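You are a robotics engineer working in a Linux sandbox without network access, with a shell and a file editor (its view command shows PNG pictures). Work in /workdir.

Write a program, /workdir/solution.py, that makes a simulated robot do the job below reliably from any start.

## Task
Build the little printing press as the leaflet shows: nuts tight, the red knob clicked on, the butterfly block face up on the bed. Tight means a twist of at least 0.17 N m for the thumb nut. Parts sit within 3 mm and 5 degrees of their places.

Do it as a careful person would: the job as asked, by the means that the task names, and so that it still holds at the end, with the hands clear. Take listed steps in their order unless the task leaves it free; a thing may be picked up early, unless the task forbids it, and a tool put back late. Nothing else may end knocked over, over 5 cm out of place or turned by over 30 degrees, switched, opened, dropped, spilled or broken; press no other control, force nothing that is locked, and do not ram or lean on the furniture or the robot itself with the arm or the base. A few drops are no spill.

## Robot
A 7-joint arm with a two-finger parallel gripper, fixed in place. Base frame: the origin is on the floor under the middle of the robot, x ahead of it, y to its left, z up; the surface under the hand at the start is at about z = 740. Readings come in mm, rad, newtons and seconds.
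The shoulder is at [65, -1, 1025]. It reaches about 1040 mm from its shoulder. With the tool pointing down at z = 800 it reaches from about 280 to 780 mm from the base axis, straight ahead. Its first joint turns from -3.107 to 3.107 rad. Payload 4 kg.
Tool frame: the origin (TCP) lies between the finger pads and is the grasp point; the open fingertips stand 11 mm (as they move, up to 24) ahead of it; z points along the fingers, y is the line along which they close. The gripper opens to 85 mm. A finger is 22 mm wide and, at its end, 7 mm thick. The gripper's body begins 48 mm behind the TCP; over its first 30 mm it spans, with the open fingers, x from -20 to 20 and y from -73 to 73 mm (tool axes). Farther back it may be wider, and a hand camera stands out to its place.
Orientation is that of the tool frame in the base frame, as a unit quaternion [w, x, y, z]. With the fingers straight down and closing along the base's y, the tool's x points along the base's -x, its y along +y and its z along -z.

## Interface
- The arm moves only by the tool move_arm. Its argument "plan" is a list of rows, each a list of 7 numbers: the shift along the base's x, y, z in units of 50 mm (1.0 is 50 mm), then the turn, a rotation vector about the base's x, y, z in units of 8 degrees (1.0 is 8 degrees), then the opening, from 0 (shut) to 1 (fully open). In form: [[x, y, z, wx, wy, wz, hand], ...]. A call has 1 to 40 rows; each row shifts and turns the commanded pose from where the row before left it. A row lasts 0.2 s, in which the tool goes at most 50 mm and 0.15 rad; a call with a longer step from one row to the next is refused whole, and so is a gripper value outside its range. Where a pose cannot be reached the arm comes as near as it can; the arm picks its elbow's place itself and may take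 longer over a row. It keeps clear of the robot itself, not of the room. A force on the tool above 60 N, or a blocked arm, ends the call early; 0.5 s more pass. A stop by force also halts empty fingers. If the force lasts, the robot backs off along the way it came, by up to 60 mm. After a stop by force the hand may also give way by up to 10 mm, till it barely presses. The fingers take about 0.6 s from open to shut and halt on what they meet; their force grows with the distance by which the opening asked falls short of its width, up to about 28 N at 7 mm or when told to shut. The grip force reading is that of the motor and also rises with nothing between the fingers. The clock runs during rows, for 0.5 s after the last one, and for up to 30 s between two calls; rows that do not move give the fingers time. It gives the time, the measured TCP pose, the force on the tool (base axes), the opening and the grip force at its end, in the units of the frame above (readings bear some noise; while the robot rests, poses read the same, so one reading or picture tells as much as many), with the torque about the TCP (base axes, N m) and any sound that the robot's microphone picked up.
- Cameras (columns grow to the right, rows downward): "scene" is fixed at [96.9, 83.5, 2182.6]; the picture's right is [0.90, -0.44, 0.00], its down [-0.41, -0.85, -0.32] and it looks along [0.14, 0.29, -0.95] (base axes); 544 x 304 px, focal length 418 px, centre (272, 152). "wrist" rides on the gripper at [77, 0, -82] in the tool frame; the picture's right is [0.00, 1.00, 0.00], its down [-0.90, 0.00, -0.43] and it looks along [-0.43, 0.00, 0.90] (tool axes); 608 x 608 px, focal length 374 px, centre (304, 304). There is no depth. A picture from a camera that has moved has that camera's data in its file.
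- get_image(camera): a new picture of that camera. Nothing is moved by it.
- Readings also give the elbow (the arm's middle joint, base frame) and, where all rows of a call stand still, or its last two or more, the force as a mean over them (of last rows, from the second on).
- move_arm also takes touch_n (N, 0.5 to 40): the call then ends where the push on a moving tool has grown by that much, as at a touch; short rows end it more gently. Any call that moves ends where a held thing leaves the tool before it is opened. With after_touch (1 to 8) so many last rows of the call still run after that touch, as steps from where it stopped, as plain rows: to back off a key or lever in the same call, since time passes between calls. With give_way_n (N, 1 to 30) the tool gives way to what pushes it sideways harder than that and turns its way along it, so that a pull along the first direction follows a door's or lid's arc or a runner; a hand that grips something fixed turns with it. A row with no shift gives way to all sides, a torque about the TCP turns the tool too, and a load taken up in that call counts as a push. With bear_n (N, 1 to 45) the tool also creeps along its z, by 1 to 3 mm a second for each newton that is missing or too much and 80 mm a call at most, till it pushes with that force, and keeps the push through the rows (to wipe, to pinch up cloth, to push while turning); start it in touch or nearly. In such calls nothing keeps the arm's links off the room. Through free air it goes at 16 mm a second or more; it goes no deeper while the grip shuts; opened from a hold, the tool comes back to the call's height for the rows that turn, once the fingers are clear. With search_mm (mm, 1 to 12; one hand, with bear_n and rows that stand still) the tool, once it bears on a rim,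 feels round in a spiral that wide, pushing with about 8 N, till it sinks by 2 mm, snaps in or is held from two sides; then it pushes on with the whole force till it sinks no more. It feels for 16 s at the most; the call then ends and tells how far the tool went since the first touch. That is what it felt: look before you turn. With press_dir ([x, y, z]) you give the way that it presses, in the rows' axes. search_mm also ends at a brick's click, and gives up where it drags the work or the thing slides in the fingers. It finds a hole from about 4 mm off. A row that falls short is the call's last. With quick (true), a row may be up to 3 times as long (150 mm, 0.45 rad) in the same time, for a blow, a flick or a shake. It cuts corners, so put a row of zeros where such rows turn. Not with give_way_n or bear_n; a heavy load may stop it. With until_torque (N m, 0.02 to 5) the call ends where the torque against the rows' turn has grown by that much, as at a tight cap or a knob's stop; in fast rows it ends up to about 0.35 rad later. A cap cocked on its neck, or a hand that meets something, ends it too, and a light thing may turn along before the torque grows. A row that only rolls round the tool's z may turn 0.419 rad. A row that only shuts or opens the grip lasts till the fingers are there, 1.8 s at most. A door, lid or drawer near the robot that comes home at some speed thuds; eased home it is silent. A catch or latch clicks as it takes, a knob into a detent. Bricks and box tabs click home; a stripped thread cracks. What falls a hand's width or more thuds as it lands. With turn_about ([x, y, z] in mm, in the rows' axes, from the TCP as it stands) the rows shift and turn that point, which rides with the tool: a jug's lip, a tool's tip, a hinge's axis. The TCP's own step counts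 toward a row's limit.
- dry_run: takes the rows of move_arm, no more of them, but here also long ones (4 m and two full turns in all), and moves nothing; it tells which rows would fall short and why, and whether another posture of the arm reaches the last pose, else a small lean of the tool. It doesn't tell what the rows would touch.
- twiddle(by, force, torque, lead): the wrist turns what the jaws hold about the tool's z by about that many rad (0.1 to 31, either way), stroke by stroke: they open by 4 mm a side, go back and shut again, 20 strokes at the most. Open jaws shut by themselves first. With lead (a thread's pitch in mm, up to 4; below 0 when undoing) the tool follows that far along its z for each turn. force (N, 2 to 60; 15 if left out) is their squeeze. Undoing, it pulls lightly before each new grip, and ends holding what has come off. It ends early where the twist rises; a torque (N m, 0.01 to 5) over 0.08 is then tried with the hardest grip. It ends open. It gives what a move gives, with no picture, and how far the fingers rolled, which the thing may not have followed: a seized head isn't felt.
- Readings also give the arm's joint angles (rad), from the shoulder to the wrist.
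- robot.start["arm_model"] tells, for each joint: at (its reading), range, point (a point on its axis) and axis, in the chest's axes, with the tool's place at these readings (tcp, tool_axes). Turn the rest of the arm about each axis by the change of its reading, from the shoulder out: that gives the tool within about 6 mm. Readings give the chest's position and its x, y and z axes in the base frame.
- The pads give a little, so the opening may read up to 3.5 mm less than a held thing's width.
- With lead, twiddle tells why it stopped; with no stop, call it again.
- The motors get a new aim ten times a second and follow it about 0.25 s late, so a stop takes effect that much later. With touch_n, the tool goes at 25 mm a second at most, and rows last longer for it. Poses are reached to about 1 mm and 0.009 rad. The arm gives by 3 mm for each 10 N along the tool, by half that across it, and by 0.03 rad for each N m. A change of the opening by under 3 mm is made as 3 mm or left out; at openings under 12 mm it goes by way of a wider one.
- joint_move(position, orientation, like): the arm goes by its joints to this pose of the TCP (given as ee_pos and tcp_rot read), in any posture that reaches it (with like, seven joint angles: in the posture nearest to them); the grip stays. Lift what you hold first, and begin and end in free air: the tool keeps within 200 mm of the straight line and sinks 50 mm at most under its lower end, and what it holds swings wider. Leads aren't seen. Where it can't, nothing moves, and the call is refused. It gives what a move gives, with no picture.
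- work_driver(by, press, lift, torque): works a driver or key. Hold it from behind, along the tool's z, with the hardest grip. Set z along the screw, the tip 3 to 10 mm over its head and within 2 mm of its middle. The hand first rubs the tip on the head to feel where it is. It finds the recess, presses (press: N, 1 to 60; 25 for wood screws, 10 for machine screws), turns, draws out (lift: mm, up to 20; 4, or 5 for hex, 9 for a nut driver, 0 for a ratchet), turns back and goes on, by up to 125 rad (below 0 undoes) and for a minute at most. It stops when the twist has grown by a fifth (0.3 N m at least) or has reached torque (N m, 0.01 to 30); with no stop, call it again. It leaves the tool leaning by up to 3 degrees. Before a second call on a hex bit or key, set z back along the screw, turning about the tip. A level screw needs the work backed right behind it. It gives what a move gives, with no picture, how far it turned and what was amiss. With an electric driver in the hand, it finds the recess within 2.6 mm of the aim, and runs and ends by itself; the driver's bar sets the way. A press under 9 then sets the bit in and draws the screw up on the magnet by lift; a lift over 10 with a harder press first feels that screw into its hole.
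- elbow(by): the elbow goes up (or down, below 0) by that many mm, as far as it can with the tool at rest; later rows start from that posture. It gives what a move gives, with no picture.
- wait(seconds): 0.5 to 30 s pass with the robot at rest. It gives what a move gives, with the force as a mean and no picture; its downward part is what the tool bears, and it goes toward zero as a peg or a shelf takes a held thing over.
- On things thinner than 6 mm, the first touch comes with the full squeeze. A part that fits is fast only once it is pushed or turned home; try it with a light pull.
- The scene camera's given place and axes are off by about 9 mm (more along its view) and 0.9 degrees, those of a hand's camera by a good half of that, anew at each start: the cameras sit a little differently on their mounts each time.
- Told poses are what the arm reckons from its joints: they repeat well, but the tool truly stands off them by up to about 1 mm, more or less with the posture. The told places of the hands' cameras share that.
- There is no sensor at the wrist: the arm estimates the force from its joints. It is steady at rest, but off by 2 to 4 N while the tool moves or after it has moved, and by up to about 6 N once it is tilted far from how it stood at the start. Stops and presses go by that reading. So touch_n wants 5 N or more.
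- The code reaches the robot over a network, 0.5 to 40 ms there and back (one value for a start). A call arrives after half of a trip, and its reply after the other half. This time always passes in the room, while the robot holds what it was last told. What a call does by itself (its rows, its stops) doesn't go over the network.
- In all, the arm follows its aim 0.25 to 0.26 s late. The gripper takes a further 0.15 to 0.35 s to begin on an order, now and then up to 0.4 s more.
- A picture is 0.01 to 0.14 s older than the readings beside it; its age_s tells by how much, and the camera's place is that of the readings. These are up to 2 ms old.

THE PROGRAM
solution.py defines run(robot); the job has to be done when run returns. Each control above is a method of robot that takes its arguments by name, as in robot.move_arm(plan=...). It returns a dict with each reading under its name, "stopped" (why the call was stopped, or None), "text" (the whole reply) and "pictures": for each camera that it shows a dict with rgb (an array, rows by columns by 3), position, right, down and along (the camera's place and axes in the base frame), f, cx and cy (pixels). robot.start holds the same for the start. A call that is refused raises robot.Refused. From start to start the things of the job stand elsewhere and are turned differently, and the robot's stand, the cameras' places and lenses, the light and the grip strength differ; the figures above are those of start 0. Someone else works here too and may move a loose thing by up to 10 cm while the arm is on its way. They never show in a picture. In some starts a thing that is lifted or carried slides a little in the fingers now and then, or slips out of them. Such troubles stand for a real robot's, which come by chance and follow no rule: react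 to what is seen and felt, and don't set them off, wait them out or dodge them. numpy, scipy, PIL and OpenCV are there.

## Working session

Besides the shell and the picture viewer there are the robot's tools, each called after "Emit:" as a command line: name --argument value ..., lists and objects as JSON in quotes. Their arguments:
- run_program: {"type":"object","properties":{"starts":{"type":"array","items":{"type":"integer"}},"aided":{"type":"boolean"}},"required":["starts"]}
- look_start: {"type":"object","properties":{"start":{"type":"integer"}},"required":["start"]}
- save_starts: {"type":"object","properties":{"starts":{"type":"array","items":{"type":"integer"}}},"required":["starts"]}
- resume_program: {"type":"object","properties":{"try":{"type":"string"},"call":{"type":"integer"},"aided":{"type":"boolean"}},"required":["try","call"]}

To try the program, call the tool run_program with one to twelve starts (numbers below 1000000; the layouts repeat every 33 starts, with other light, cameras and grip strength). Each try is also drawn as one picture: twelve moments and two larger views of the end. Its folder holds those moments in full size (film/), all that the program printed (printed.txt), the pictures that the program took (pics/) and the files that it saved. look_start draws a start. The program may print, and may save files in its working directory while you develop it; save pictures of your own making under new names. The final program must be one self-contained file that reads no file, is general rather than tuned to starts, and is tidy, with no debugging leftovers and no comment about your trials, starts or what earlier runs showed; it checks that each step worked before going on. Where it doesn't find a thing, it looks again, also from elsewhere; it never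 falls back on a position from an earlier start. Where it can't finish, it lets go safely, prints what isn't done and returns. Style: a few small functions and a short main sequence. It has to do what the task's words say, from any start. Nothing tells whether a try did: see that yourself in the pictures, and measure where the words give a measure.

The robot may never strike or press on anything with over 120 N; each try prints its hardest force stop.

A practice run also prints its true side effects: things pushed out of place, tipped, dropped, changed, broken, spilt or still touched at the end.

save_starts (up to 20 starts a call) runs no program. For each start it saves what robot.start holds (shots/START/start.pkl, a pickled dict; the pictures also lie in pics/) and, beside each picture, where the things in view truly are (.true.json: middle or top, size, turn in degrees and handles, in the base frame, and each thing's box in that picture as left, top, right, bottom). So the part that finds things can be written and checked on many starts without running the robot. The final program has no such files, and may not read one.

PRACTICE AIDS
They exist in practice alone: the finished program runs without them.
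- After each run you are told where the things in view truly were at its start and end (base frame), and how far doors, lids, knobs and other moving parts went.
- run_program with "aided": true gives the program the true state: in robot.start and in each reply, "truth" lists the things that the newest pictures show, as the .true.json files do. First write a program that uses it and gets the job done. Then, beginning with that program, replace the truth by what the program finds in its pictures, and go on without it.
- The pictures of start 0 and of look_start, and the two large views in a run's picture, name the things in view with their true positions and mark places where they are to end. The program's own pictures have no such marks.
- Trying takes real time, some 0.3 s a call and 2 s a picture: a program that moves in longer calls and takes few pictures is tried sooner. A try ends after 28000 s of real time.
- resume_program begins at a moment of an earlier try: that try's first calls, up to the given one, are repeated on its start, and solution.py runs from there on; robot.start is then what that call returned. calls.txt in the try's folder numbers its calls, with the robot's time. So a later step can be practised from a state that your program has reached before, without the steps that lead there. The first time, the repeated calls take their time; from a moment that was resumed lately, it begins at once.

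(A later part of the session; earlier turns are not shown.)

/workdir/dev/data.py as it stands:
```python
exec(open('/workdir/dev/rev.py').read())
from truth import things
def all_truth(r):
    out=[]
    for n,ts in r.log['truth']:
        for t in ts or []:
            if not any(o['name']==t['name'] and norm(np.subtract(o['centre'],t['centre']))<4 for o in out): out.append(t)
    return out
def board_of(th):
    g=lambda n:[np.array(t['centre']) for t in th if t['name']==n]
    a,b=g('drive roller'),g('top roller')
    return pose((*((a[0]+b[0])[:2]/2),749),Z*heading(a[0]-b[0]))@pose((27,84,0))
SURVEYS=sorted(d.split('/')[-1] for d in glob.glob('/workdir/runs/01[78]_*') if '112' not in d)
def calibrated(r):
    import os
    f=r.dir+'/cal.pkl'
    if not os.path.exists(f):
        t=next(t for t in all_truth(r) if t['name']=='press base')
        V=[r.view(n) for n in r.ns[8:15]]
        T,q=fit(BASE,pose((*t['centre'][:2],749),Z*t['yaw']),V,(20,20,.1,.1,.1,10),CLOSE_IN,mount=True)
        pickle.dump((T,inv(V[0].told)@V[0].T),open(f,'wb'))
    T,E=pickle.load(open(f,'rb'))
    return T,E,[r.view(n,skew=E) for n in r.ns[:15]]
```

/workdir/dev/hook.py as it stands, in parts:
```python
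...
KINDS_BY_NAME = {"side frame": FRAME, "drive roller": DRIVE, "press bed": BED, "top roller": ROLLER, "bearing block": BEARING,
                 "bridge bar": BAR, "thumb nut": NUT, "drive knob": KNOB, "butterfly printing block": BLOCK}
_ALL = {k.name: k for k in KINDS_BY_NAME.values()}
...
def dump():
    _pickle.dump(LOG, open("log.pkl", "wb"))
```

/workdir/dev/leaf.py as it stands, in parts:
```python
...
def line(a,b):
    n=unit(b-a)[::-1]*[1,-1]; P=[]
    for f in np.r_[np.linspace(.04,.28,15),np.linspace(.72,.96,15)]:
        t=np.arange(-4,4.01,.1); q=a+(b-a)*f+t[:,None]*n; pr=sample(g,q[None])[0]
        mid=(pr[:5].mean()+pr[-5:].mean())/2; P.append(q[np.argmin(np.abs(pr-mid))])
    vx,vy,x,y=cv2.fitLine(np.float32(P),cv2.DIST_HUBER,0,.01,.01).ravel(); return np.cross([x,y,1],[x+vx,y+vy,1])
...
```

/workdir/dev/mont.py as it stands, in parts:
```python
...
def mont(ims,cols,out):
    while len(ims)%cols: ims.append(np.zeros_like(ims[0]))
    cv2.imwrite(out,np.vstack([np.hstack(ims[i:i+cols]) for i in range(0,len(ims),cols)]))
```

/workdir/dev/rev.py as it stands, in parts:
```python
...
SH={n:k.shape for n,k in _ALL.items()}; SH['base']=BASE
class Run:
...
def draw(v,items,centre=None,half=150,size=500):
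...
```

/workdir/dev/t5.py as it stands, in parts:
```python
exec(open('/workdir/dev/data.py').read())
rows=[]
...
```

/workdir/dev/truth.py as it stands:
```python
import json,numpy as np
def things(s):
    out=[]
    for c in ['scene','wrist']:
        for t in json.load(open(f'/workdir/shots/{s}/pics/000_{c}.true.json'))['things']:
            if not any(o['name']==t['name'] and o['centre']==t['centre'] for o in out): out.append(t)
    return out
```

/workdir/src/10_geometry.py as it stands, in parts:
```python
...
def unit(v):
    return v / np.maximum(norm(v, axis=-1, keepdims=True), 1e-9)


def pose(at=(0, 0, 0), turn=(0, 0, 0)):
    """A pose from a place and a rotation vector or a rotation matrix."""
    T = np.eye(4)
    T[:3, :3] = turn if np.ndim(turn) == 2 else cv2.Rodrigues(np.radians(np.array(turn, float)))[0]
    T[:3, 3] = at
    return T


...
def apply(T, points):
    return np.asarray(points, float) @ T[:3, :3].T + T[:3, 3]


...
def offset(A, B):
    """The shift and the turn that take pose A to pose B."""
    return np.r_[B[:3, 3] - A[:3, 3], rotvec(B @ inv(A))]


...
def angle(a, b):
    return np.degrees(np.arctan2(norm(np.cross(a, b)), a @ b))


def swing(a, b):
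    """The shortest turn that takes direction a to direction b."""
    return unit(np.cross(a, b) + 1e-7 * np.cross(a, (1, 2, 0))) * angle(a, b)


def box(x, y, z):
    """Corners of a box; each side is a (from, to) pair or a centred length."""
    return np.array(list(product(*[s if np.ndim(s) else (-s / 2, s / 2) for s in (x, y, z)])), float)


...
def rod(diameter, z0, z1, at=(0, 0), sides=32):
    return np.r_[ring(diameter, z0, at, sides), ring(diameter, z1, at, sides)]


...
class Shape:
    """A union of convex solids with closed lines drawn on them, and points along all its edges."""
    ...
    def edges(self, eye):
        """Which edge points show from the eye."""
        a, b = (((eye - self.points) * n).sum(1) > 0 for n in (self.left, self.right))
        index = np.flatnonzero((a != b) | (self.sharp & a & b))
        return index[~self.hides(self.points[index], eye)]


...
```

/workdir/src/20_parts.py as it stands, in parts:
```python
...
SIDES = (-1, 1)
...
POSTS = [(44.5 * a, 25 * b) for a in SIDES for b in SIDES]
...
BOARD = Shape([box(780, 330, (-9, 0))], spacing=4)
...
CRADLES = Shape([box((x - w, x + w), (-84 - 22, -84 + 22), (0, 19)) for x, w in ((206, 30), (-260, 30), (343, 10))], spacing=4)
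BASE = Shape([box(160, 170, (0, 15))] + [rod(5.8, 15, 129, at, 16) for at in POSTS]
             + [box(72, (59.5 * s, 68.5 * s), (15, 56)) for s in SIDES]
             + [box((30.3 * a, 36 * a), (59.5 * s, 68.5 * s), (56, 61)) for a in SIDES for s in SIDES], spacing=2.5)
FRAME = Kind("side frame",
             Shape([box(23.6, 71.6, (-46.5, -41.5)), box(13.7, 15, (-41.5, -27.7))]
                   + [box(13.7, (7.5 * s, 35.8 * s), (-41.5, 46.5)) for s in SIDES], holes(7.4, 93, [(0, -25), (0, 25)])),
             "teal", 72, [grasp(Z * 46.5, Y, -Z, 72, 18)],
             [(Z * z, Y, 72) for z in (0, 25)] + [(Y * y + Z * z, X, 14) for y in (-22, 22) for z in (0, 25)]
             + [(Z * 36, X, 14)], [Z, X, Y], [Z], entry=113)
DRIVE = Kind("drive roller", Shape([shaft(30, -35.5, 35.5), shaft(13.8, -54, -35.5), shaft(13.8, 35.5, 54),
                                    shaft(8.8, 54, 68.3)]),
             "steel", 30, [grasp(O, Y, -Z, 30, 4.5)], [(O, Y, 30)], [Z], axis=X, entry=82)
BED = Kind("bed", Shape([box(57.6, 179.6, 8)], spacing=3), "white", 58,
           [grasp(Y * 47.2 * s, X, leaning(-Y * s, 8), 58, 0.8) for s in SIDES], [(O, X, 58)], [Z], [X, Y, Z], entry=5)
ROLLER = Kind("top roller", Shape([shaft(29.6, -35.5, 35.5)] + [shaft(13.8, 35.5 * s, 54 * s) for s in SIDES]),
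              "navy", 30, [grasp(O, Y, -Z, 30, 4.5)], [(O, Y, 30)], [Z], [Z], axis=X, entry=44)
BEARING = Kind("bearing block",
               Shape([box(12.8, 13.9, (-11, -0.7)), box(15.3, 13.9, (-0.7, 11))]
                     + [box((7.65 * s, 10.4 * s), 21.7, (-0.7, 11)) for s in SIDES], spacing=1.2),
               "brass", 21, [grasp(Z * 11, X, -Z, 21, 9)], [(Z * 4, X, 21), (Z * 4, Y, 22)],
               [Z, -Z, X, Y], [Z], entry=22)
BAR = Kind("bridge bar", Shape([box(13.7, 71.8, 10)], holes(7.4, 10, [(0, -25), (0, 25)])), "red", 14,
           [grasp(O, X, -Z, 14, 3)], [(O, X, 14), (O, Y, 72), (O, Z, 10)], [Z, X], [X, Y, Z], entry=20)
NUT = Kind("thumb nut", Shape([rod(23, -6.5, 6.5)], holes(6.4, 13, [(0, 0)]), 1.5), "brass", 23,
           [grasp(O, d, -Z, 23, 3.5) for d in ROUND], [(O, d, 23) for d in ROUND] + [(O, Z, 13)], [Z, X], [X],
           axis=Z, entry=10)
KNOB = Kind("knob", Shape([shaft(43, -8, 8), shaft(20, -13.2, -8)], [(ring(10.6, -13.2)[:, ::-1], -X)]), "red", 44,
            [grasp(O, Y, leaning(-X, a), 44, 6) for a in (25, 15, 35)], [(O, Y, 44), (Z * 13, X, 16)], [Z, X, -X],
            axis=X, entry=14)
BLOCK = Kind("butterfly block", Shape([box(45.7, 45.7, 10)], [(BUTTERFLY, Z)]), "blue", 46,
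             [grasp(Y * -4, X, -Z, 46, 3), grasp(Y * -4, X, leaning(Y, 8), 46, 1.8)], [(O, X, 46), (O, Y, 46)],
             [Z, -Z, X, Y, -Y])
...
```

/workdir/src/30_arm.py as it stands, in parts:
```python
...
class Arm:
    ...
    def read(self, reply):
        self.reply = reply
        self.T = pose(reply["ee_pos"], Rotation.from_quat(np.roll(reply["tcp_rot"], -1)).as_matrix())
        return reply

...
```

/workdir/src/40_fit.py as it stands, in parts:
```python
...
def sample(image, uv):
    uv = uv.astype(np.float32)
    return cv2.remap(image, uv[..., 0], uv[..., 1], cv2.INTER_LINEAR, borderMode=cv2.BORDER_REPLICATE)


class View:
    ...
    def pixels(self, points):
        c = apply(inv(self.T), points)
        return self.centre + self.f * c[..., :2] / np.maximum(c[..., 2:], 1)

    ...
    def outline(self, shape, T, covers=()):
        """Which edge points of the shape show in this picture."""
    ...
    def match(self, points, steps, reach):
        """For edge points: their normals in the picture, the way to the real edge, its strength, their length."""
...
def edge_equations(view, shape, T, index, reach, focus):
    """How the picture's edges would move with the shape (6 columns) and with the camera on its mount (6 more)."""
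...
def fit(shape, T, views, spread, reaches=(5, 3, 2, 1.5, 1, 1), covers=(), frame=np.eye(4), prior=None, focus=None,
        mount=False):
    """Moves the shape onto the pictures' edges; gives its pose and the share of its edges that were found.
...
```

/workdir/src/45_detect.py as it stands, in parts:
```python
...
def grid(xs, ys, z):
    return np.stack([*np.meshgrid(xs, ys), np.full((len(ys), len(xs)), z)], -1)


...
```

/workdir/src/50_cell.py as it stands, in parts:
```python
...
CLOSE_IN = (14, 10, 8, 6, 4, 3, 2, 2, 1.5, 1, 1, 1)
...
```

View /workdir/pics/a.png

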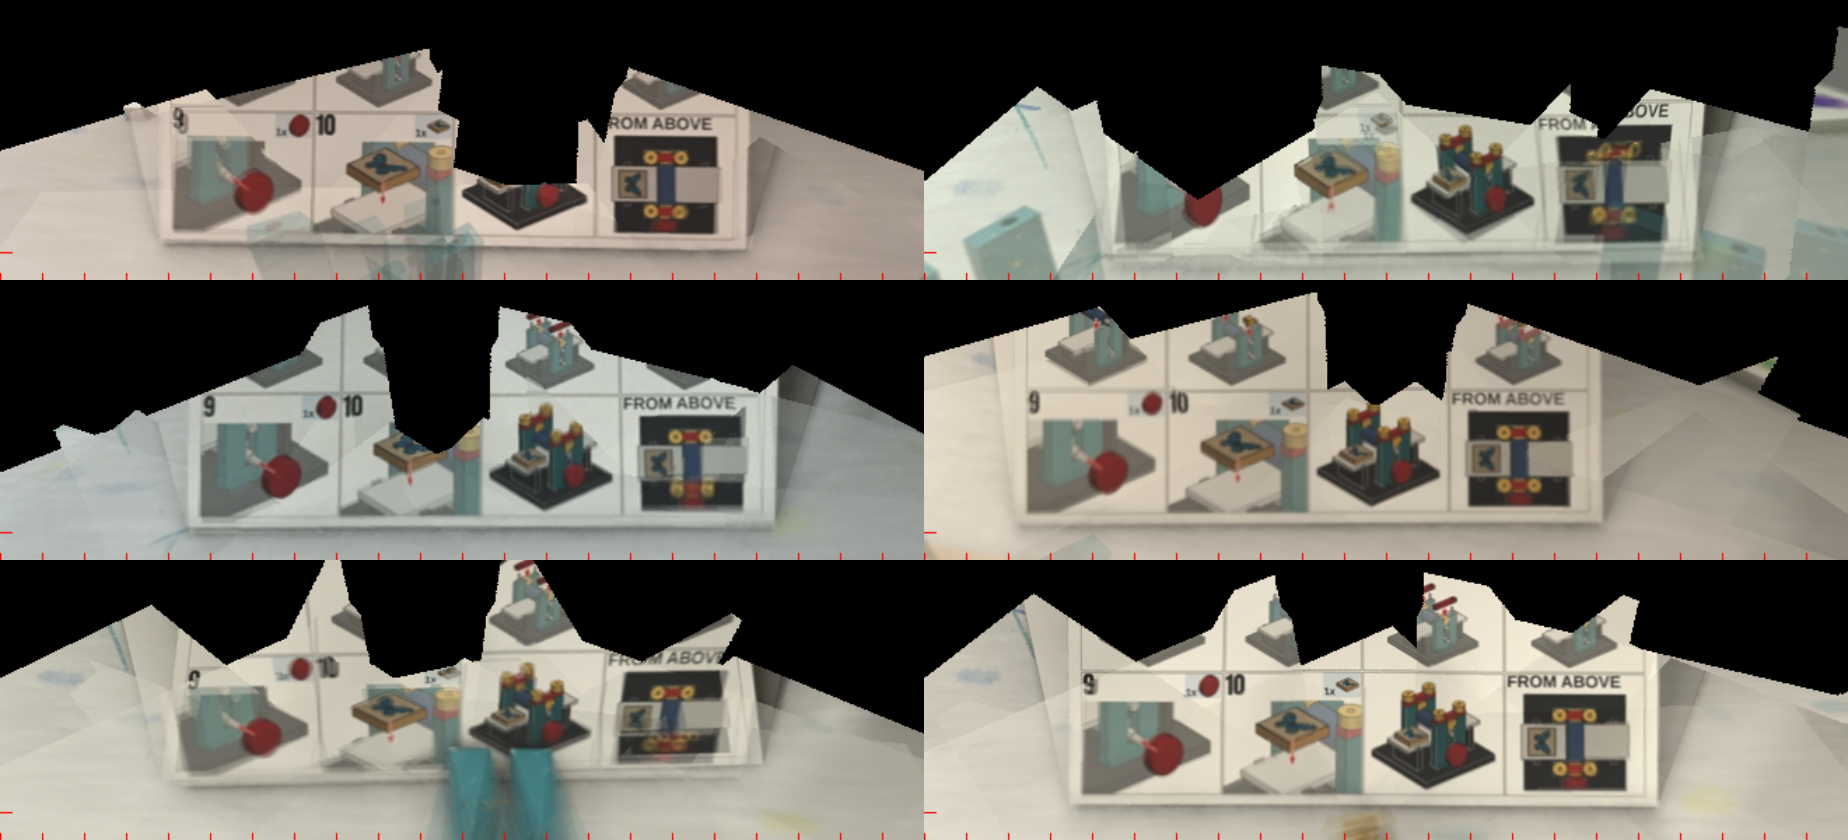

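```bash
cd /workdir
cat > dev/det.py <<'E'
exec(open('/workdir/dev/data.py').read())
import time
def strokes(view):
    if not hasattr(view,'_s'):
        gx,gy=(cv2.Sobel(view.image,-1,*d)/8/(20+cv2.blur(view.image.mean(2),(9,9)))[...,None] for d in ((1,0),(0,1)))
        xx,xy,yy=(gx*gx).sum(2),(gx*gy).sum(2),(gy*gy).sum(2)
        g=xx+yy; out=[]
        for a in np.arange(8)*np.pi/8:
            agree=np.maximum((yy-xx)*np.cos(2*a)-2*xy*np.sin(2*a),0)/(g+1e-9)
            s=agree**2*g/(g+0.06**2)
            out.append((cv2.GaussianBlur(cv2.dilate(s,np.ones((3,3))),(0,0),1)-0.3)*view.free)
        view._s=np.float32(out)
    return view._s
def scan(shape,poses,shifts,views,most=60):
    score=np.zeros((len(poses),len(shifts)))
    for view in views:
        moves=np.float32(shifts@view.T[:3,:3]).T[:,None]; S=strokes(view)
        for row,T in zip(score,poses):
            index=shape.edges(apply(inv(T),view.T[:3,3])); stride=1+len(index)//most; index=index[::stride]
            points=apply(T,shape.points[index])
            along=view.pixels(points+shape.steps[index]@T[:3,:3].T)-view.pixels(points)
            way=np.int32(np.round(np.arctan2(along[:,1],along[:,0])*8/np.pi))%8
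            x,y,z=np.float32(apply(inv(view.T),points)).T[...,None]+moves
            k=np.float32(view.f)/np.maximum(z,1)
            u,v=(np.int32(np.clip(c*k+np.float32(m+.5),0,n-1)) for c,m,n in zip((x,y),view.centre,S.shape[:0:-1]))
            row+=np.float32(stride*np.minimum(norm(along,axis=1),12))@S.ravel()[(way[:,None]*S.shape[1]+v)*S.shape[2]+u]
    return score
def resting(shape,up,yaw,at):
    T=pose(turn=Z*yaw)@pose(turn=swing(unit(np.array(up,float)),Z))
    return pose(np.r_[at[:2],at[2]-apply(T,shape.corners)[:,2].min()])@T
RESTS={FRAME:[Z,X,Y],DRIVE:[Z],ROLLER:[Z],BED:[Z],BEARING:[Z,-Z,X,Y,(0,.93,.36),(.93,0,.36)],BAR:[Z,X],NUT:[Z,X,(.55,0,.84)],KNOB:[Z,X,-X],BLOCK:[Z]}
def best_views(views,spot,n=4):
    ok=[v for v in views if sample(v.free,v.pixels(spot+box(30,30,0))[None]).all()]
    return sorted(ok,key=lambda v:norm(v.T[:3,3]-spot))[:n]
def locate(kind,spot,views,reach=10,levels=(-9,-4.5,0),covers=()):
    r=np.arange(-reach,reach+.1,2); shifts=np.array(list(product(r,r,levels)))
    size=norm(kind.shape.high-kind.shape.low); found=[]
    for up in RESTS[kind]:
        n=1 if kind.axis is not None and abs(kind.axis@up)>.99 else int(size*.7+10)
        poses=[resting(kind.shape,up,a*360/n,np.r_[spot[:2],749]) for a in range(n)]
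        score=scan(kind.shape,poses,shifts,views); i,j=np.unravel_index(score.argmax(),score.shape)
        T,q=fit(kind.shape,pose(shifts[j])@poses[i],views,(5,5,3,5,5,8),(4,3,2,1.5,1,1),covers=covers)
        found.append((float(scan(kind.shape,[T],np.zeros((1,3)),views,999)[0,0])/len(views),q,T,score.max()/len(views)))
    return found
E
cat > /tmp/a.py <<'E'
exec(open('/workdir/dev/det.py').read())
rng=np.random.default_rng(0); OUT={}
for name in SURVEYS[int(sys.argv[1])::2]:
    r=Run(name); T,E,V=calibrated(r); th=all_truth(r); t0=time.time(); res=[]
    for t in th:
        k=KINDS_BY_NAME.get(t['name'])
        if not k: continue
        c=np.array(t['centre'],float); spot=c+np.r_[rng.uniform(-5,5,2),0]; vs=best_views(V,spot)
        if not vs: print(name,k.name,'no view'); continue
        f=locate(k,spot,vs,levels=(-9,-4.5,0,4.5,9) if k in (DRIVE,ROLLER,KNOB) else (-9,-4.5,0),covers=[(BASE,T)])
        b=max(f,key=lambda f:f[0]); d=b[2][:3,3]-c
        res.append((k.name,b[2],b[1],b[0],c))
        if norm(d)>2.5 or b[1]<.55 or (t['tilt'] not in (0,) and k.axis is not X): print(name[4:],k.name,len(vs),'tilt',t['tilt'],'got',round(angle(b[2][:3,2],Z)),d.round(1),[(round(x[0]),round(x[1],2)) for x in f])
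    print(name,round(time.time()-t0,1)); pickle.dump(res,open(r.dir+'/poses.pkl','wb'))
E
(OMP_NUM_THREADS=1 python /tmp/a.py 0 > /tmp/o0 2>&1 & OMP_NUM_THREADS=1 python /tmp/a.py 1 > /tmp/o1 2>&1; wait); cat /tmp/o0 /tmp/o1
```

```text
start100 drive roller 4 tilt 90 got 6 [-5.5  4.1  0.2] [(182, 0.7)]
017_start100 11.7
start105 drive roller 4 tilt 90 got 2 [-4.4  5.9 -0.1] [(197, 0.73)]
start105 thumb nut 3 tilt 90 got 89 [-0.5  1.3 -0.4] [(39, 0.45), (55, 0.72), (37, 0.53)]
start105 knob 3 tilt 90 got 1 [ 2.6 -1.1 -0.8] [(141, 0.73), (30, 0.36), (45, 0.37)]
017_start105 10.5
start107 bridge bar 3 tilt 90 got 98 [ 1.3 -2.9  1.9] [(111, 0.41), (140, 0.58)]
start107 side frame 4 tilt 0 got 0 [-2.2 -2.7 -1.7] [(361, 0.67), (-36, 0.17), (61, 0.31)]
start107 bearing block 4 tilt 0 got 4 [-3.6 -1.2 -1.1] [(83, 0.55), (71, 0.47), (59, 0.48), (64, 0.47), (56, 0.46), (49, 0.48)]
start107 bridge bar 2 tilt 0 got 5 [-2.3 -1.6 -2.1] [(138, 0.72), (93, 0.66)]
start107 drive roller 4 tilt 90 got 11 [-0.9  6.5 -0.8] [(170, 0.54)]
start107 top roller 4 tilt 90 got 1 [ 2.4 -0.2  0.3] [(182, 0.54)]
start107 thumb nut 3 tilt 0 got 6 [ 2.2 -1.4 -0.3] [(66, 0.53), (33, 0.47), (54, 0.49)]
start107 thumb nut 3 tilt 0 got 2 [ 1.8 -1.9  1.2] [(71, 0.59), (31, 0.43), (60, 0.44)]
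start107 thumb nut 4 tilt 0 got 8 [-1.5 -0.9  0.5] [(54, 0.48), (26, 0.41), (45, 0.4)]
start107 thumb nut 2 tilt 0 got 6 [-1.3 -2.3  1.9] [(40, 0.61), (18, 0.43), (36, 0.52)]
start107 knob 2 tilt 90 got 2 [-4.3 -3.5 -1.6] [(107, 0.74), (32, 0.46), (45, 0.41)]
017_start107 9.5
start109 drive roller 4 tilt 90 got 0 [-6.3  4.9  0.4] [(174, 0.71)]
start109 thumb nut 2 tilt 90 got 89 [-1.  -0.4 -0.3] [(42, 0.47), (45, 0.69), (39, 0.49)]
start109 knob 1 tilt 90 got 1 [ 0.1 -1.7 -5.2] [(136, 0.7), (24, 0.37), (20, 0.29)]
018_start109 9.1
start116 drive roller 4 tilt 90 got 2 [-4.8  5.5 -0. ] [(182, 0.73)]
start116 thumb nut 3 tilt 29 got 30 [-0.1  0.3  0.4] [(47, 0.46), (32, 0.44), (75, 0.86)]
start116 knob 1 tilt 90 got 3 [ 1.6 -2.9 -3.5] [(113, 0.73), (29, 0.35), (13, 0.28)]
018_start116 8.5
start119 bearing block 4 tilt 90 got 88 [ 0.1 -1.1  0.2] [(46, 0.45), (45, 0.46), (84, 0.73), (67, 0.57), (53, 0.51), (85, 0.72)]
start119 drive roller 4 tilt 90 got 2 [-5.   4.9  0.6] [(182, 0.73)]
start119 knob 1 tilt 90 got 1 [ 1.8 -3.2 -8.2] [(137, 0.71), (34, 0.34), (20, 0.31)]
018_start119 9.3
start128 bearing block 4 tilt 90 got 90 [0.2 0.6 0.5] [(46, 0.37), (45, 0.42), (124, 0.67), (79, 0.51), (71, 0.48), (118, 0.66)]
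start128 bridge bar 2 tilt 23 got 20 [-1.3  0.8  0.9] [(137, 0.79), (109, 0.54)]
start128 drive roller 4 tilt 90 got 2 [-6.4  4.7 -0.2] [(182, 0.66)]
start128 knob 1 tilt 90 got 0 [ 0.9 -1.9 -7.6] [(145, 0.77), (16, 0.4), (2, 0.33)]
start128 thumb nut 3 tilt 90 got 90 [-1.5  0.4  0.3] [(46, 0.53), (52, 0.64), (46, 0.52)]
018_start128 10.1
start130 bearing block 4 tilt 0 got 5 [ 2.9 -2.4  0.6] [(70, 0.53), (54, 0.45), (42, 0.37), (52, 0.46), (46, 0.42), (43, 0.43)]
start130 drive roller 4 tilt 90 got 0 [-4.2  4.2 -0.4] [(144, 0.5)]
start130 top roller 4 tilt 90 got 1 [-0.2 -3.4 -2.9] [(142, 0.48)]
start130 bed 4 tilt 0 got 1 [-1.6 -2.8 -1.3] [(307, 0.64)]
start130 butterfly block 3 tilt 0 got 1 [ 1.3 -2.   1.1] [(177, 0.54)]
start130 thumb nut 3 tilt 35 got 34 [-0.8 -1.2 -0.4] [(35, 0.39), (17, 0.37), (60, 0.58)]
start130 thumb nut 4 tilt 0 got 4 [ 1.6 -3.6  1.7] [(63, 0.54), (28, 0.37), (58, 0.45)]
start130 thumb nut 4 tilt 0 got 0 [ 1.5 -0.   2. ] [(66, 0.49), (23, 0.37), (62, 0.41)]
start130 thumb nut 4 tilt 0 got 6 [-1.3 -0.9  1.7] [(53, 0.44), (22, 0.36), (42, 0.4)]
start130 knob 2 tilt 90 got 3 [4.7 0.2 1.4] [(122, 0.69), (42, 0.51), (52, 0.45)]
018_start130 8.3
start104 bearing block 2 tilt 90 got 76 [0.8 1.4 2.8] [(58, 0.5), (56, 0.46), (85, 0.56), (89, 0.7), (88, 0.69), (95, 0.52)]
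start104 drive roller 4 tilt 90 got 2 [-4.4  4.9 -0. ] [(199, 0.66)]
start104 knob 3 tilt 90 got 2 [ 1.8 -2.9 -0.8] [(138, 0.77), (37, 0.48), (42, 0.39)]
017_start104 11.3
start106 bearing block 1 tilt 0 got 1 [0.8 0.1 3.5] [(100, 0.81), (96, 0.7), (57, 0.47), (91, 0.53), (90, 0.5), (73, 0.52)]
start106 drive roller 4 tilt 90 got 2 [-5.   5.3 -0.7] [(178, 0.65)]
start106 thumb nut 4 tilt 0 got 1 [-0.1  1.9  1.8] [(87, 0.72), (24, 0.44), (60, 0.55)]
start106 thumb nut 2 tilt 35 got 33 [0.6 0.4 1.4] [(49, 0.45), (22, 0.42), (80, 0.69)]
start106 knob 2 tilt 90 got 2 [-0.2 -2.9 -0.6] [(136, 0.74), (35, 0.47), (51, 0.41)]
017_start106 10.2
start111 bearing block 2 tilt 65 got 69 [-0.7 -0.3 -1.7] [(43, 0.5), (58, 0.55), (68, 0.63), (70, 0.66), (75, 0.69), (79, 0.64)]
start111 drive roller 4 tilt 90 got 5 [-3.8  6.4 -0. ] [(196, 0.72)]
start111 knob 2 tilt 90 got 2 [ 2.6 -0.7 -0.5] [(135, 0.76), (28, 0.4), (43, 0.4)]
017_start111 11.0
start110 bridge bar 2 tilt 90 got 90 [-0.9  0.1 -0.3] [(93, 0.51), (110, 0.62)]
start110 bearing block 4 tilt 0 got 4 [1.1 1.9 1.8] [(91, 0.54), (58, 0.43), (48, 0.39), (62, 0.43), (51, 0.4), (44, 0.39)]
start110 drive roller 4 tilt 90 got 7 [-4.7  4.4  0.9] [(171, 0.57)]
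start110 knob 2 tilt 90 got 2 [ 3.2 -1.1 -0. ] [(112, 0.71), (24, 0.33), (43, 0.36)]
018_start110 10.3
start117 side frame 4 tilt 81 got 81 [ 0.5 -1.1  1.1] [(-29, 0.22), (462, 0.7), (71, 0.27)]
start117 bridge bar 2 tilt 11 got 9 [-0.5  0.4 -2.4] [(150, 0.81), (125, 0.62)]
start117 drive roller 4 tilt 90 got 2 [-5.1  4.3  0.6] [(173, 0.64)]
start117 thumb nut 4 tilt 90 got 89 [-0.8 -0.2  0.3] [(48, 0.5), (53, 0.69), (45, 0.45)]
start117 thumb nut 1 tilt 0 got 4 [1.3 1.  0.8] [(37, 0.52), (27, 0.42), (21, 0.37)]
start117 knob 2 tilt 90 got 1 [-0.2 -3.4 -0.6] [(132, 0.75), (23, 0.41), (46, 0.42)]
018_start117 10.0
start126 bridge bar 2 tilt 90 got 109 [ 2.7 -2.3 -0.5] [(144, 0.66), (147, 0.63)]
start126 bridge bar 3 tilt 25 got 22 [ 1.1 -1.8 -0.7] [(169, 0.77), (153, 0.59)]
start126 drive roller 4 tilt 90 got 6 [-4.   4.3  0.6] [(154, 0.59)]
start126 knob 2 tilt 90 got 1 [ 2.  -2.4  0.6] [(113, 0.69), (34, 0.41), (49, 0.41)]
018_start126 9.1
start129 drive roller 4 tilt 90 got 2 [ 1.8  5.7 -0.1] [(192, 0.71)]
start129 thumb nut 2 tilt 35 got 35 [ 0.2 -0.3 -1.8] [(43, 0.45), (27, 0.47), (62, 0.8)]
start129 knob 2 tilt 90 got 2 [ 2.1 -3.4 -0.1] [(134, 0.8), (34, 0.48), (47, 0.37)]
start129 bearing block 3 tilt 0 got 176 [-0.3 -0.6  6.9] [(50, 0.57), (57, 0.53), (26, 0.37), (29, 0.4), (27, 0.36), (29, 0.35)]
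start129 thumb nut 4 tilt 0 got 8 [ 1.8 -1.4  1.2] [(71, 0.68), (24, 0.41), (73, 0.62)]
start129 thumb nut 1 tilt 90 got 89 [-0.1 -1.8 -0.2] [(51, 0.6), (56, 0.82), (52, 0.65)]
018_start129 9.3
```

```bash
cd /workdir && cat > /tmp/a.py <<'E'
exec(open('/workdir/dev/det.py').read())
for name in SURVEYS:
    r=Run(name); T,E,V=calibrated(r); th=all_truth(r)
    t=next(t for t in th if t['name']=='press base')
    q1=fit(BASE,T,V[8:],(.01,)*6,(1,))[1]; q2=fit(BASE,T,V[:8],(.01,)*6,(1,))[1]
    V2=[r.view(n) for n in r.ns[:15]]
    T2,q3=fit(BASE,T,V2,(20,20,.1,.1,.1,10),CLOSE_IN,mount=True); E2=inv(V2[0].told)@V2[0].T
    print(name,V[0].f,V[0].centre,round(q1,2),round(q2,2),offset(np.eye(4),E),(T[:2,3]-t['centre'][:2]).round(1),'|',round(q3,2),offset(np.eye(4),E2),(T2[:2,3]-t['centre'][:2]).round(1))
r=Run('017_start107'); T,E,V=calibrated(r)
mont([draw(v,[(BASE,T)],apply(T,Z*50),190,450) for v in V[8:]+[V[1]]],4,'/workdir/pics/a.png')
E
OMP_NUM_THREADS=1 python /tmp/a.py
```

```text
017_start100 373.7 [303.5 303.5] 0.83 0.72 [ 3.7  -4.96  3.57 -0.17  0.09 -0.31] [-0.5 -0.5] | 0.79 [ 3.8  -5.04  3.61 -0.2   0.06 -0.23] [-0.5 -0.5]
017_start104 373.7 [303.5 303.5] 0.83 0.64 [-0.14 -0.99 -3.26 -0.06 -0.36  0.1 ] [0. 0.] | 0.79 [-0.56 -1.15 -3.28 -0.1  -0.24 -0.1 ] [0.1 0.1]
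017_start105 373.7 [303.5 303.5] 0.8 0.7 [-1.37 -2.14 -0.52  0.17  0.31 -0.53] [0.5 0.5] | 0.78 [-1.37 -2.34 -0.39  0.15  0.29 -0.4 ] [0.5 0.5]
017_start106 373.7 [303.5 303.5] 0.83 0.59 [ 0.97  5.21 -6.25  0.06 -0.9   0.43] [-0.8  0.5] | 0.8 [ 0.46  5.11 -6.24  0.05 -0.73  0.12] [-0.7  0.6]
017_start107 373.7 [303.5 303.5] 0.78 0.46 [ 3.24  4.08  8.03  0.3  -0.71  0.37] [ 0.  -0.9] | 0.75 [ 2.24  3.44  8.29  0.22 -0.4  -0.11] [-0. -1.]
017_start111 373.7 [303.5 303.5] 0.83 0.68 [ 1.11 -0.56 -3.76  0.32 -0.08 -0.19] [0.6 1. ] | 0.8 [ 1.29 -0.98 -3.63  0.25 -0.16  0.  ] [0.6 1. ]
018_start109 373.7 [303.5 303.5] 0.8 0.73 [-0.74  0.26 -9.15 -0.02  0.34  0.1 ] [-1.4  0. ] | 0.77 [-0.88 -0.31 -8.93 -0.11  0.37  0.11] [-1.4  0.1]
018_start110 373.7 [303.5 303.5] 0.76 0.51 [ 2.76 -4.44  2.82  0.33  0.13  0.06] [ 0.1 -0.5] | 0.74 [ 3.02 -4.38  3.22  0.33  0.02  0.36] [ 0.1 -0.4]
018_start116 373.7 [303.5 303.5] 0.79 0.75 [ 5.82  6.51  0.81 -0.03  0.49 -0.43] [-0.2 -0.2] | 0.78 [ 5.68  5.9   1.05 -0.12  0.52 -0.44] [-0.2 -0.1]
018_start117 373.7 [303.5 303.5] 0.81 0.6 [ 3.43  3.61 -0.97 -0.08 -0.31  0.16] [-0.1 -0.4] | 0.77 [ 2.93  3.04 -0.77 -0.16 -0.16 -0.06] [-0.2 -0.3]
018_start119 373.7 [303.5 303.5] 0.81 0.75 [ 4.52  4.13 -4.42  0.31  0.36  0.15] [-0.2 -0.1] | 0.79 [ 4.43  3.68 -4.18  0.26  0.37  0.21] [-0.2 -0.1]
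018_start126 373.7 [303.5 303.5] 0.76 0.64 [-3.86  2.13 -7.15 -0.03  0.33 -0.13] [ 0.9 -1.3] | 0.75 [-3.8   1.32 -6.78 -0.13  0.28  0.06] [ 0.9 -1.3]
018_start128 373.7 [303.5 303.5] 0.83 0.59 [ 4.58 -1.24  0.26  0.03  0.14 -0.14] [-0.9  0.7] | 0.8 [ 4.25 -1.7   0.4  -0.04  0.26 -0.45] [-0.9  0.7]
018_start129 373.7 [303.5 303.5] 0.83 0.59 [ -0.98   2.25 -10.99   0.53  -0.09   0.54] [ 0.5 -0.5] | 0.8 [ -0.54   1.85 -10.92   0.46  -0.24   0.85] [ 0.5 -0.5]
018_start130 373.7 [303.5 303.5] 0.79 0.37 [-4.92  3.9   0.17 -0.17  1.11 -0.57] [-0.1 -1.6] | 0.76 [-4.33  3.33  0.36 -0.26  0.86  0.07] [-0.1 -1.5]
```

View /workdir/pics/a.png

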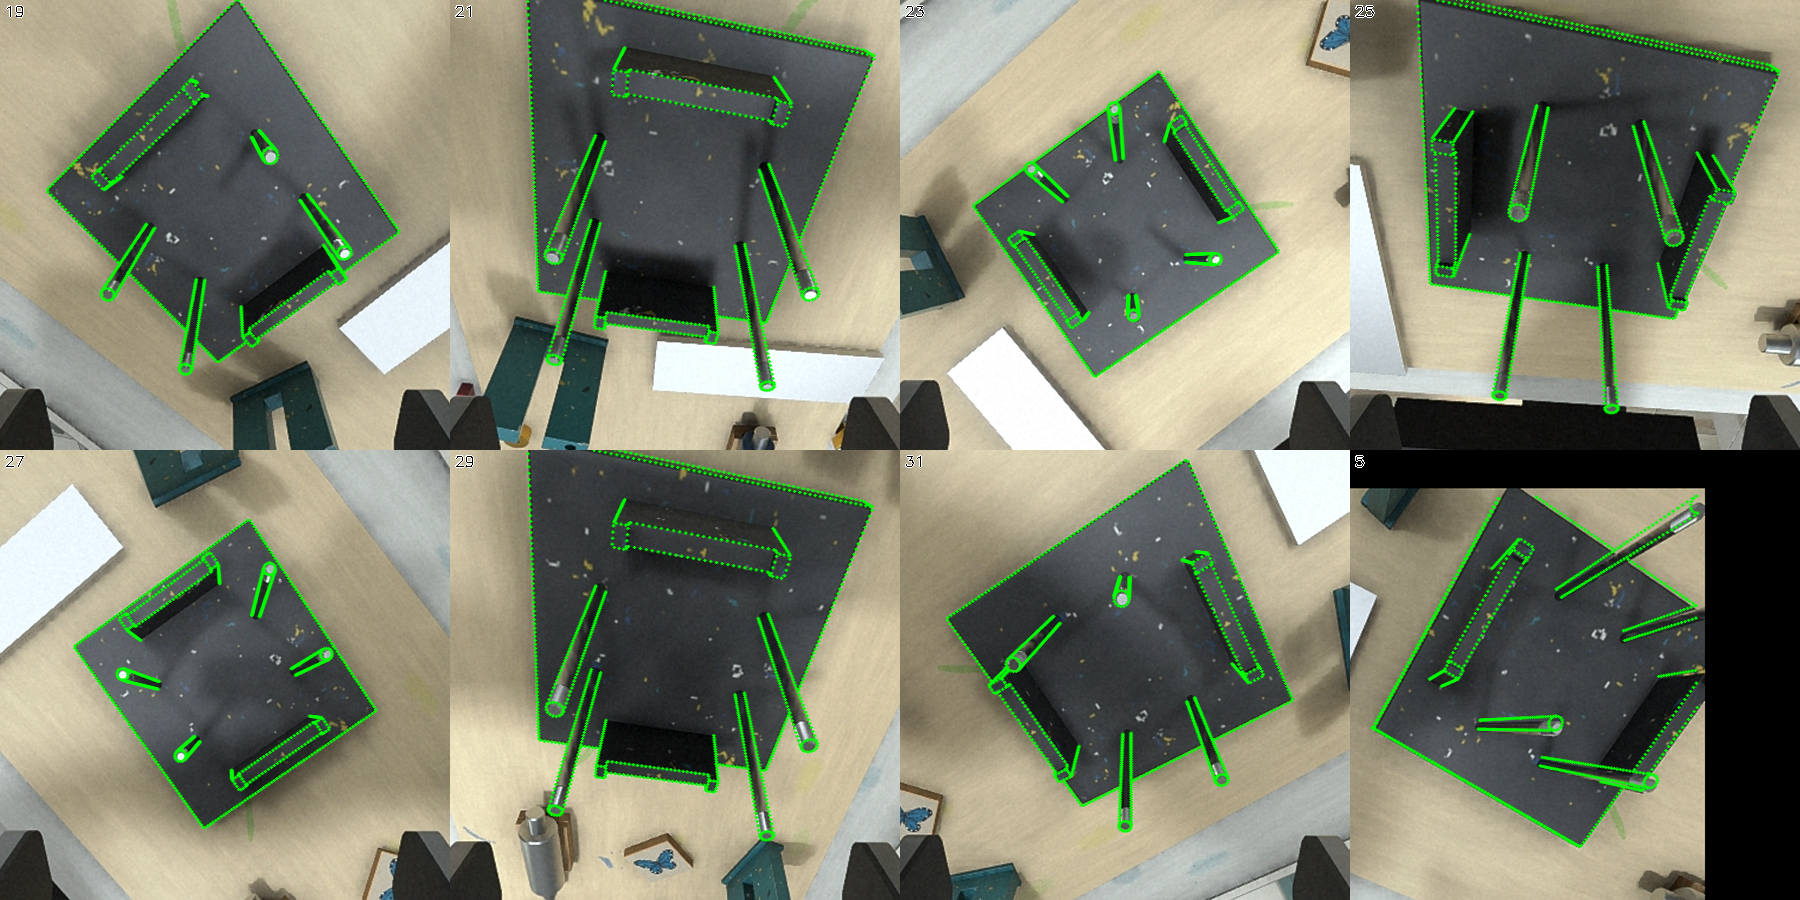

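```bash
cd /workdir && cat > /tmp/a.py <<'E'
exec(open('/workdir/dev/det.py').read())
BASE=Shape([box(160, 170, (0, 16))] + [rod(5.8, 16, 129, at, 16) for at in POSTS]
             + [box(72, (59.5 * s, 68.5 * s), (16, 56)) for s in SIDES]
             + [box((30.3 * a, 36 * a), (59.5 * s, 68.5 * s), (56, 61)) for a in SIDES for s in SIDES], spacing=2.5)
for name in SURVEYS[int(sys.argv[1])::2]:
    r=Run(name); T,E,V=calibrated(r); th=all_truth(r)
    T,q=fit(BASE,T,V,(20,20,.1,.1,.1,10),CLOSE_IN,mount=True)
    B,qb=fit(BOARD,board_of(th),V,(20,20,1,.1,.1,10),CLOSE_IN,covers=[(BASE,T)])
    items=[(BASE,T),(BOARD,B)]+[(_ALL[n].shape,fit(_ALL[n].shape,U,V,(5,5,3,3,3,5),covers=[(BASE,T)])[0]) for n,U,*_ in pickle.load(open(r.dir+'/poses.pkl','rb')) if n in ('side frame','bed','bridge bar')]
    rows=[];n=len(items)
    for i,(s,U) in enumerate(items):
        for v in V:
            idx=v.outline(s,U,[o for j,o in enumerate(items) if j!=i and j!=1])
            if not len(idx): continue
            e=edge_equations(v,s,U,idx,2,None); p=apply(U,s.points[idx]); nrm=v.match(p,s.steps[idx]@U[:3,:3].T,2)[0]
            d=v.pixels(p)-v.centre; rad=(nrm*d).sum(1); r2=(d*d).sum(1)/v.f**2
            # edge bias: outward normal sign
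            out=np.sign((nrm*(v.pixels(p+(s.left+s.right)[idx]@U[:3,:3].T*.3)-v.pixels(p))).sum(1))
            A=np.zeros((len(idx),7*n+8)); A[:,7*i:7*i+6]=e[:,:6]; A[:,7*i+6]=out; A[:,-8:-2]=e[:,6:12]; A[:,-2]=rad/100; A[:,-1]=rad*r2/100
            rows.append(np.c_[A,e[:,12:]])
    M=np.concatenate(rows); A,gap,w0=M[:,:-3],M[:,-3],M[:,-2]*M[:,-1]; res=[]
    for cols in (0,2):
        A2=A.copy()
        if not cols: A2[:,-2:]=0
        x=np.zeros(A.shape[1])
        for _ in range(8):
            w=w0/(1+((A2@x-gap)/.7)**2); x=np.linalg.solve(A2.T@(A2*w[:,None])+np.eye(len(x))*.1,A2.T@(w*gap))
        res.append((x[-8:],(w0*np.exp(-.5*(A2@x-gap)**2/.25)).sum()/w0.sum(),x[2],x[9]))
    print(name[4:],round(q,2),round(qb,2),res[0][0][:6],round(res[0][1],3),'|',res[1][0],round(res[1][1],3),'z',round(T[2,3]+res[1][2],1),round(B[2,3]+res[1][3],1))
E
(OMP_NUM_THREADS=1 python /tmp/a.py 0 > /tmp/o0 2>&1 & OMP_NUM_THREADS=1 python /tmp/a.py 1 > /tmp/o1 2>&1; wait); cat /tmp/o0 /tmp/o1
```

```text
start100 0.78 0.42 [ 0.04 -0.59  0.5  -0.08 -0.01 -0.  ] 0.706 | [ 0.04 -0.56  0.45 -0.08 -0.01 -0.   -0.01  0.05] 0.706 z 748.5 749.0
start105 0.77 0.43 [ 0.18 -0.89  0.69 -0.13 -0.04 -0.03] 0.684 | [ 0.19 -1.13 -0.17 -0.16 -0.04 -0.04  0.38  0.01] 0.686 z 748.2 749.3
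start107 0.74 0.46 [-0.02 -1.02  0.79 -0.15  0.    0.01] 0.62 | [ 0.   -1.    0.67 -0.14 -0.    0.01  0.02  0.1 ] 0.621 z 747.6 748.3
start109 0.76 0.44 [-0.05 -0.81  0.81 -0.1   0.01 -0.  ] 0.693 | [-0.04 -0.75  0.45 -0.09  0.   -0.    0.08  0.14] 0.693 z 748.1 748.7
start116 0.76 0.45 [-0.05 -0.88  0.67 -0.12  0.01 -0.02] 0.699 | [-0.04 -0.8   0.35 -0.11  0.01 -0.02  0.07  0.15] 0.701 z 748.2 748.8
start119 0.78 0.48 [ 0.02 -0.66  0.58 -0.09 -0.   -0.02] 0.709 | [ 0.03 -0.62  0.31 -0.08 -0.01 -0.02  0.06  0.11] 0.709 z 748.4 749.2
start128 0.79 0.49 [-0.16 -0.79  0.58 -0.12  0.04  0.01] 0.695 | [-0.17 -0.73  0.52 -0.11  0.04  0.01 -0.04  0.15] 0.696 z 748.3 748.6
start130 0.75 0.41 [ 0.19 -0.68  0.75 -0.09 -0.04 -0.02] 0.642 | [ 0.18 -0.71  0.4  -0.09 -0.04 -0.02  0.15  0.01] 0.642 z 748.3 749.0
start104 0.78 0.54 [ 0.05 -0.92  0.62 -0.13 -0.01 -0.01] 0.689 | [ 0.05 -0.86  0.71 -0.12 -0.01 -0.01 -0.06  0.04] 0.689 z 748.4 749.4
start106 0.79 0.48 [-0.05 -0.79  0.61 -0.11  0.01  0.01] 0.714 | [-0.05 -0.82  0.42 -0.11  0.    0.01  0.08  0.02] 0.714 z 748.5 749.7
start111 0.79 0.43 [ 0.1  -0.88  0.66 -0.13 -0.02 -0.  ] 0.714 | [ 0.1  -0.87  0.58 -0.12 -0.02 -0.    0.01  0.04] 0.714 z 748.4 749.2
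start110 0.72 0.39 [ 0.06 -0.6   0.56 -0.09 -0.02 -0.01] 0.663 | [ 0.08 -0.54  0.29 -0.08 -0.02 -0.01  0.05  0.13] 0.664 z 749.1 749.5
start117 0.76 0.49 [-0.06 -0.73  0.77 -0.1   0.01 -0.01] 0.679 | [-0.05 -0.77  0.28 -0.1   0.01 -0.01  0.19  0.06] 0.68 z 748.1 749.0
start126 0.74 0.37 [ 0.07 -0.98  1.13 -0.11 -0.01  0.01] 0.664 | [ 0.08 -1.09  0.26 -0.12 -0.01  0.01  0.34  0.09] 0.666 z 747.4 748.1
start129 0.79 0.5 [ 0.12 -0.75  0.57 -0.11 -0.02 -0.01] 0.704 | [ 0.12 -0.73  0.45 -0.1  -0.02 -0.01  0.03  0.06] 0.705 z 748.6 749.2
```

```bash
cd /workdir && sed -i 's/box(160, 170, (0, 15))\] + \[rod(5.8, 15, 129/box(160, 170, (0, 15.7))] + [rod(5.8, 15.7, 129/; s/(59.5 \* s, 68.5 \* s), (15, 56))/(59.5 * s, 68.5 * s), (15.7, 56))/' src/20_parts.py && python - <<'E'
s=open('/workdir/dev/data.py').read()
s=s.replace("V=[r.view(n) for n in r.ns[8:15]]","V=[r.view(n) for n in r.ns[:15]]")
open('/workdir/dev/data.py','w').write(s)
E
rm runs/01[78]_*/cal.pkl; cat > /tmp/a.py <<'E'
exec(open('/workdir/dev/det.py').read())
W=450; pan={n:np.full((W,W,3),255,np.uint8) for n in list(_ALL)+['base','board','table']}
def put(n,c):
    L=np.log((c+8)/(ref+8)); a,b,l=L[:,0]-L[:,1],L[:,1]-L[:,2],L.mean(1)
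    for x,y,k in zip(a,b,c): 
        cv2.circle(pan[n],(int(W/2+x*120),int(W/2-y*120)),1,[int(t) for t in (k/ref*(190,170,130))[::-1].clip(0,235)],-1)
    st.setdefault(n,[]).append(np.c_[a,b,l])
st={}
rng=np.random.default_rng(0)
for name in SURVEYS:
    r=Run(name); T,E,V=calibrated(r); th=all_truth(r); B=board_of(th); V=V[:8]
    pts=apply(B,grid(np.arange(-370,370,10.),np.arange(-150,150,10.),0))
    ref=np.median(np.concatenate([sample(v.image,v.pixels(pts))[sample(v.free,v.pixels(pts))>0] for v in V]),0)
    print(name,ref.round())
    for v in V:
        for n,P in (('board',pts),('table',apply(B,grid(np.arange(-480,-400,5.),np.arange(-150,50,5.),-9)))):
            c=sample(v.image,v.pixels(P))[sample(v.free,v.pixels(P))>0]
            if len(c): put(n,c[rng.choice(len(c),30)])
        for n,U,*_ in pickle.load(open(r.dir+'/poses.pkl','rb'))+[('base',T)]:
            m=np.zeros((608,608),np.uint8)
            for s in SH[n].solids: cv2.fillConvexPoly(m,cv2.convexHull(np.int32(v.pixels(apply(U,s)).clip(-9999,9999))),1)
            m=cv2.erode(m,np.ones((7,7)))&v.free; c=v.image[m>0]
            if len(c)>50: put(n,c[rng.choice(len(c),30)])
for n,im in pan.items():
    cv2.line(im,(0,W//2),(W,W//2),(0,0,0));cv2.line(im,(W//2,0),(W//2,W),(0,0,0))
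    for k in (-1.5,-1,-.5,.5,1,1.5): cv2.circle(im,(int(W/2+k*120),W//2),3,(0,0,0));cv2.circle(im,(W//2,int(W/2+k*120)),3,(0,0,0))
    cv2.putText(im,n,(5,20),0,.6,(0,0,0)); print(n,np.percentile(np.concatenate(st[n]),(10,50,90),0).T.round(2).tolist())
mont(list(pan.values()),4,'/workdir/pics/a.png')
E
OMP_NUM_THREADS=1 python /tmp/a.py
```

```text
017_start100 [204. 174. 140.]
017_start104 [178. 156. 115.]
017_start105 [207. 192. 154.]
017_start106 [142. 127. 104.]
017_start107 [177. 167. 141.]
017_start111 [218. 192. 154.]
018_start109 [178. 161. 133.]
018_start110 [198. 172. 136.]
018_start116 [196. 177. 148.]
018_start117 [208. 188. 151.]
018_start119 [178. 152. 113.]
018_start126 [212. 189. 150.]
018_start128 [213. 190. 151.]
018_start129 [181. 161. 130.]
018_start130 [206. 183. 141.]
side frame [[-0.61, -0.39, -0.22], [-0.23, -0.14, -0.06], [-1.24, -0.83, -0.38]]
drive roller [[-0.11, -0.07, 0.01], [-0.2, -0.13, 0.01], [-0.64, -0.38, 0.28]]
bed [[-0.13, -0.11, -0.09], [-0.23, -0.2, -0.17], [-0.05, 0.3, 0.42]]
top roller [[-0.44, -0.38, -0.11], [-0.54, -0.47, -0.2], [-1.28, -1.0, -0.02]]
bearing block [[-0.11, 0.1, 0.22], [-0.18, 0.47, 0.71], [-0.7, -0.24, 0.33]]
bridge bar [[0.33, 0.63, 0.86], [-0.21, -0.19, -0.03], [-1.13, -0.51, -0.16]]
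thumb nut [[-0.11, 0.11, 0.22], [-0.18, 0.49, 0.72], [-0.84, -0.38, 0.32]]
knob [[0.56, 0.76, 0.98], [-0.21, -0.12, 0.03], [-1.26, -0.95, -0.53]]
butterfly block [[-0.44, -0.04, 0.04], [-0.33, -0.07, 0.02], [-0.75, -0.21, 0.18]]
base [[-0.11, -0.1, -0.04], [-0.2, -0.18, -0.08], [-1.49, -0.82, -0.52]]
board [[-0.11, -0.0, 0.02], [-0.19, -0.0, 0.03], [-0.87, -0.02, 0.21]]
table [[-0.1, -0.09, -0.08], [-0.17, -0.16, -0.14], [0.13, 0.22, 0.28]]
```

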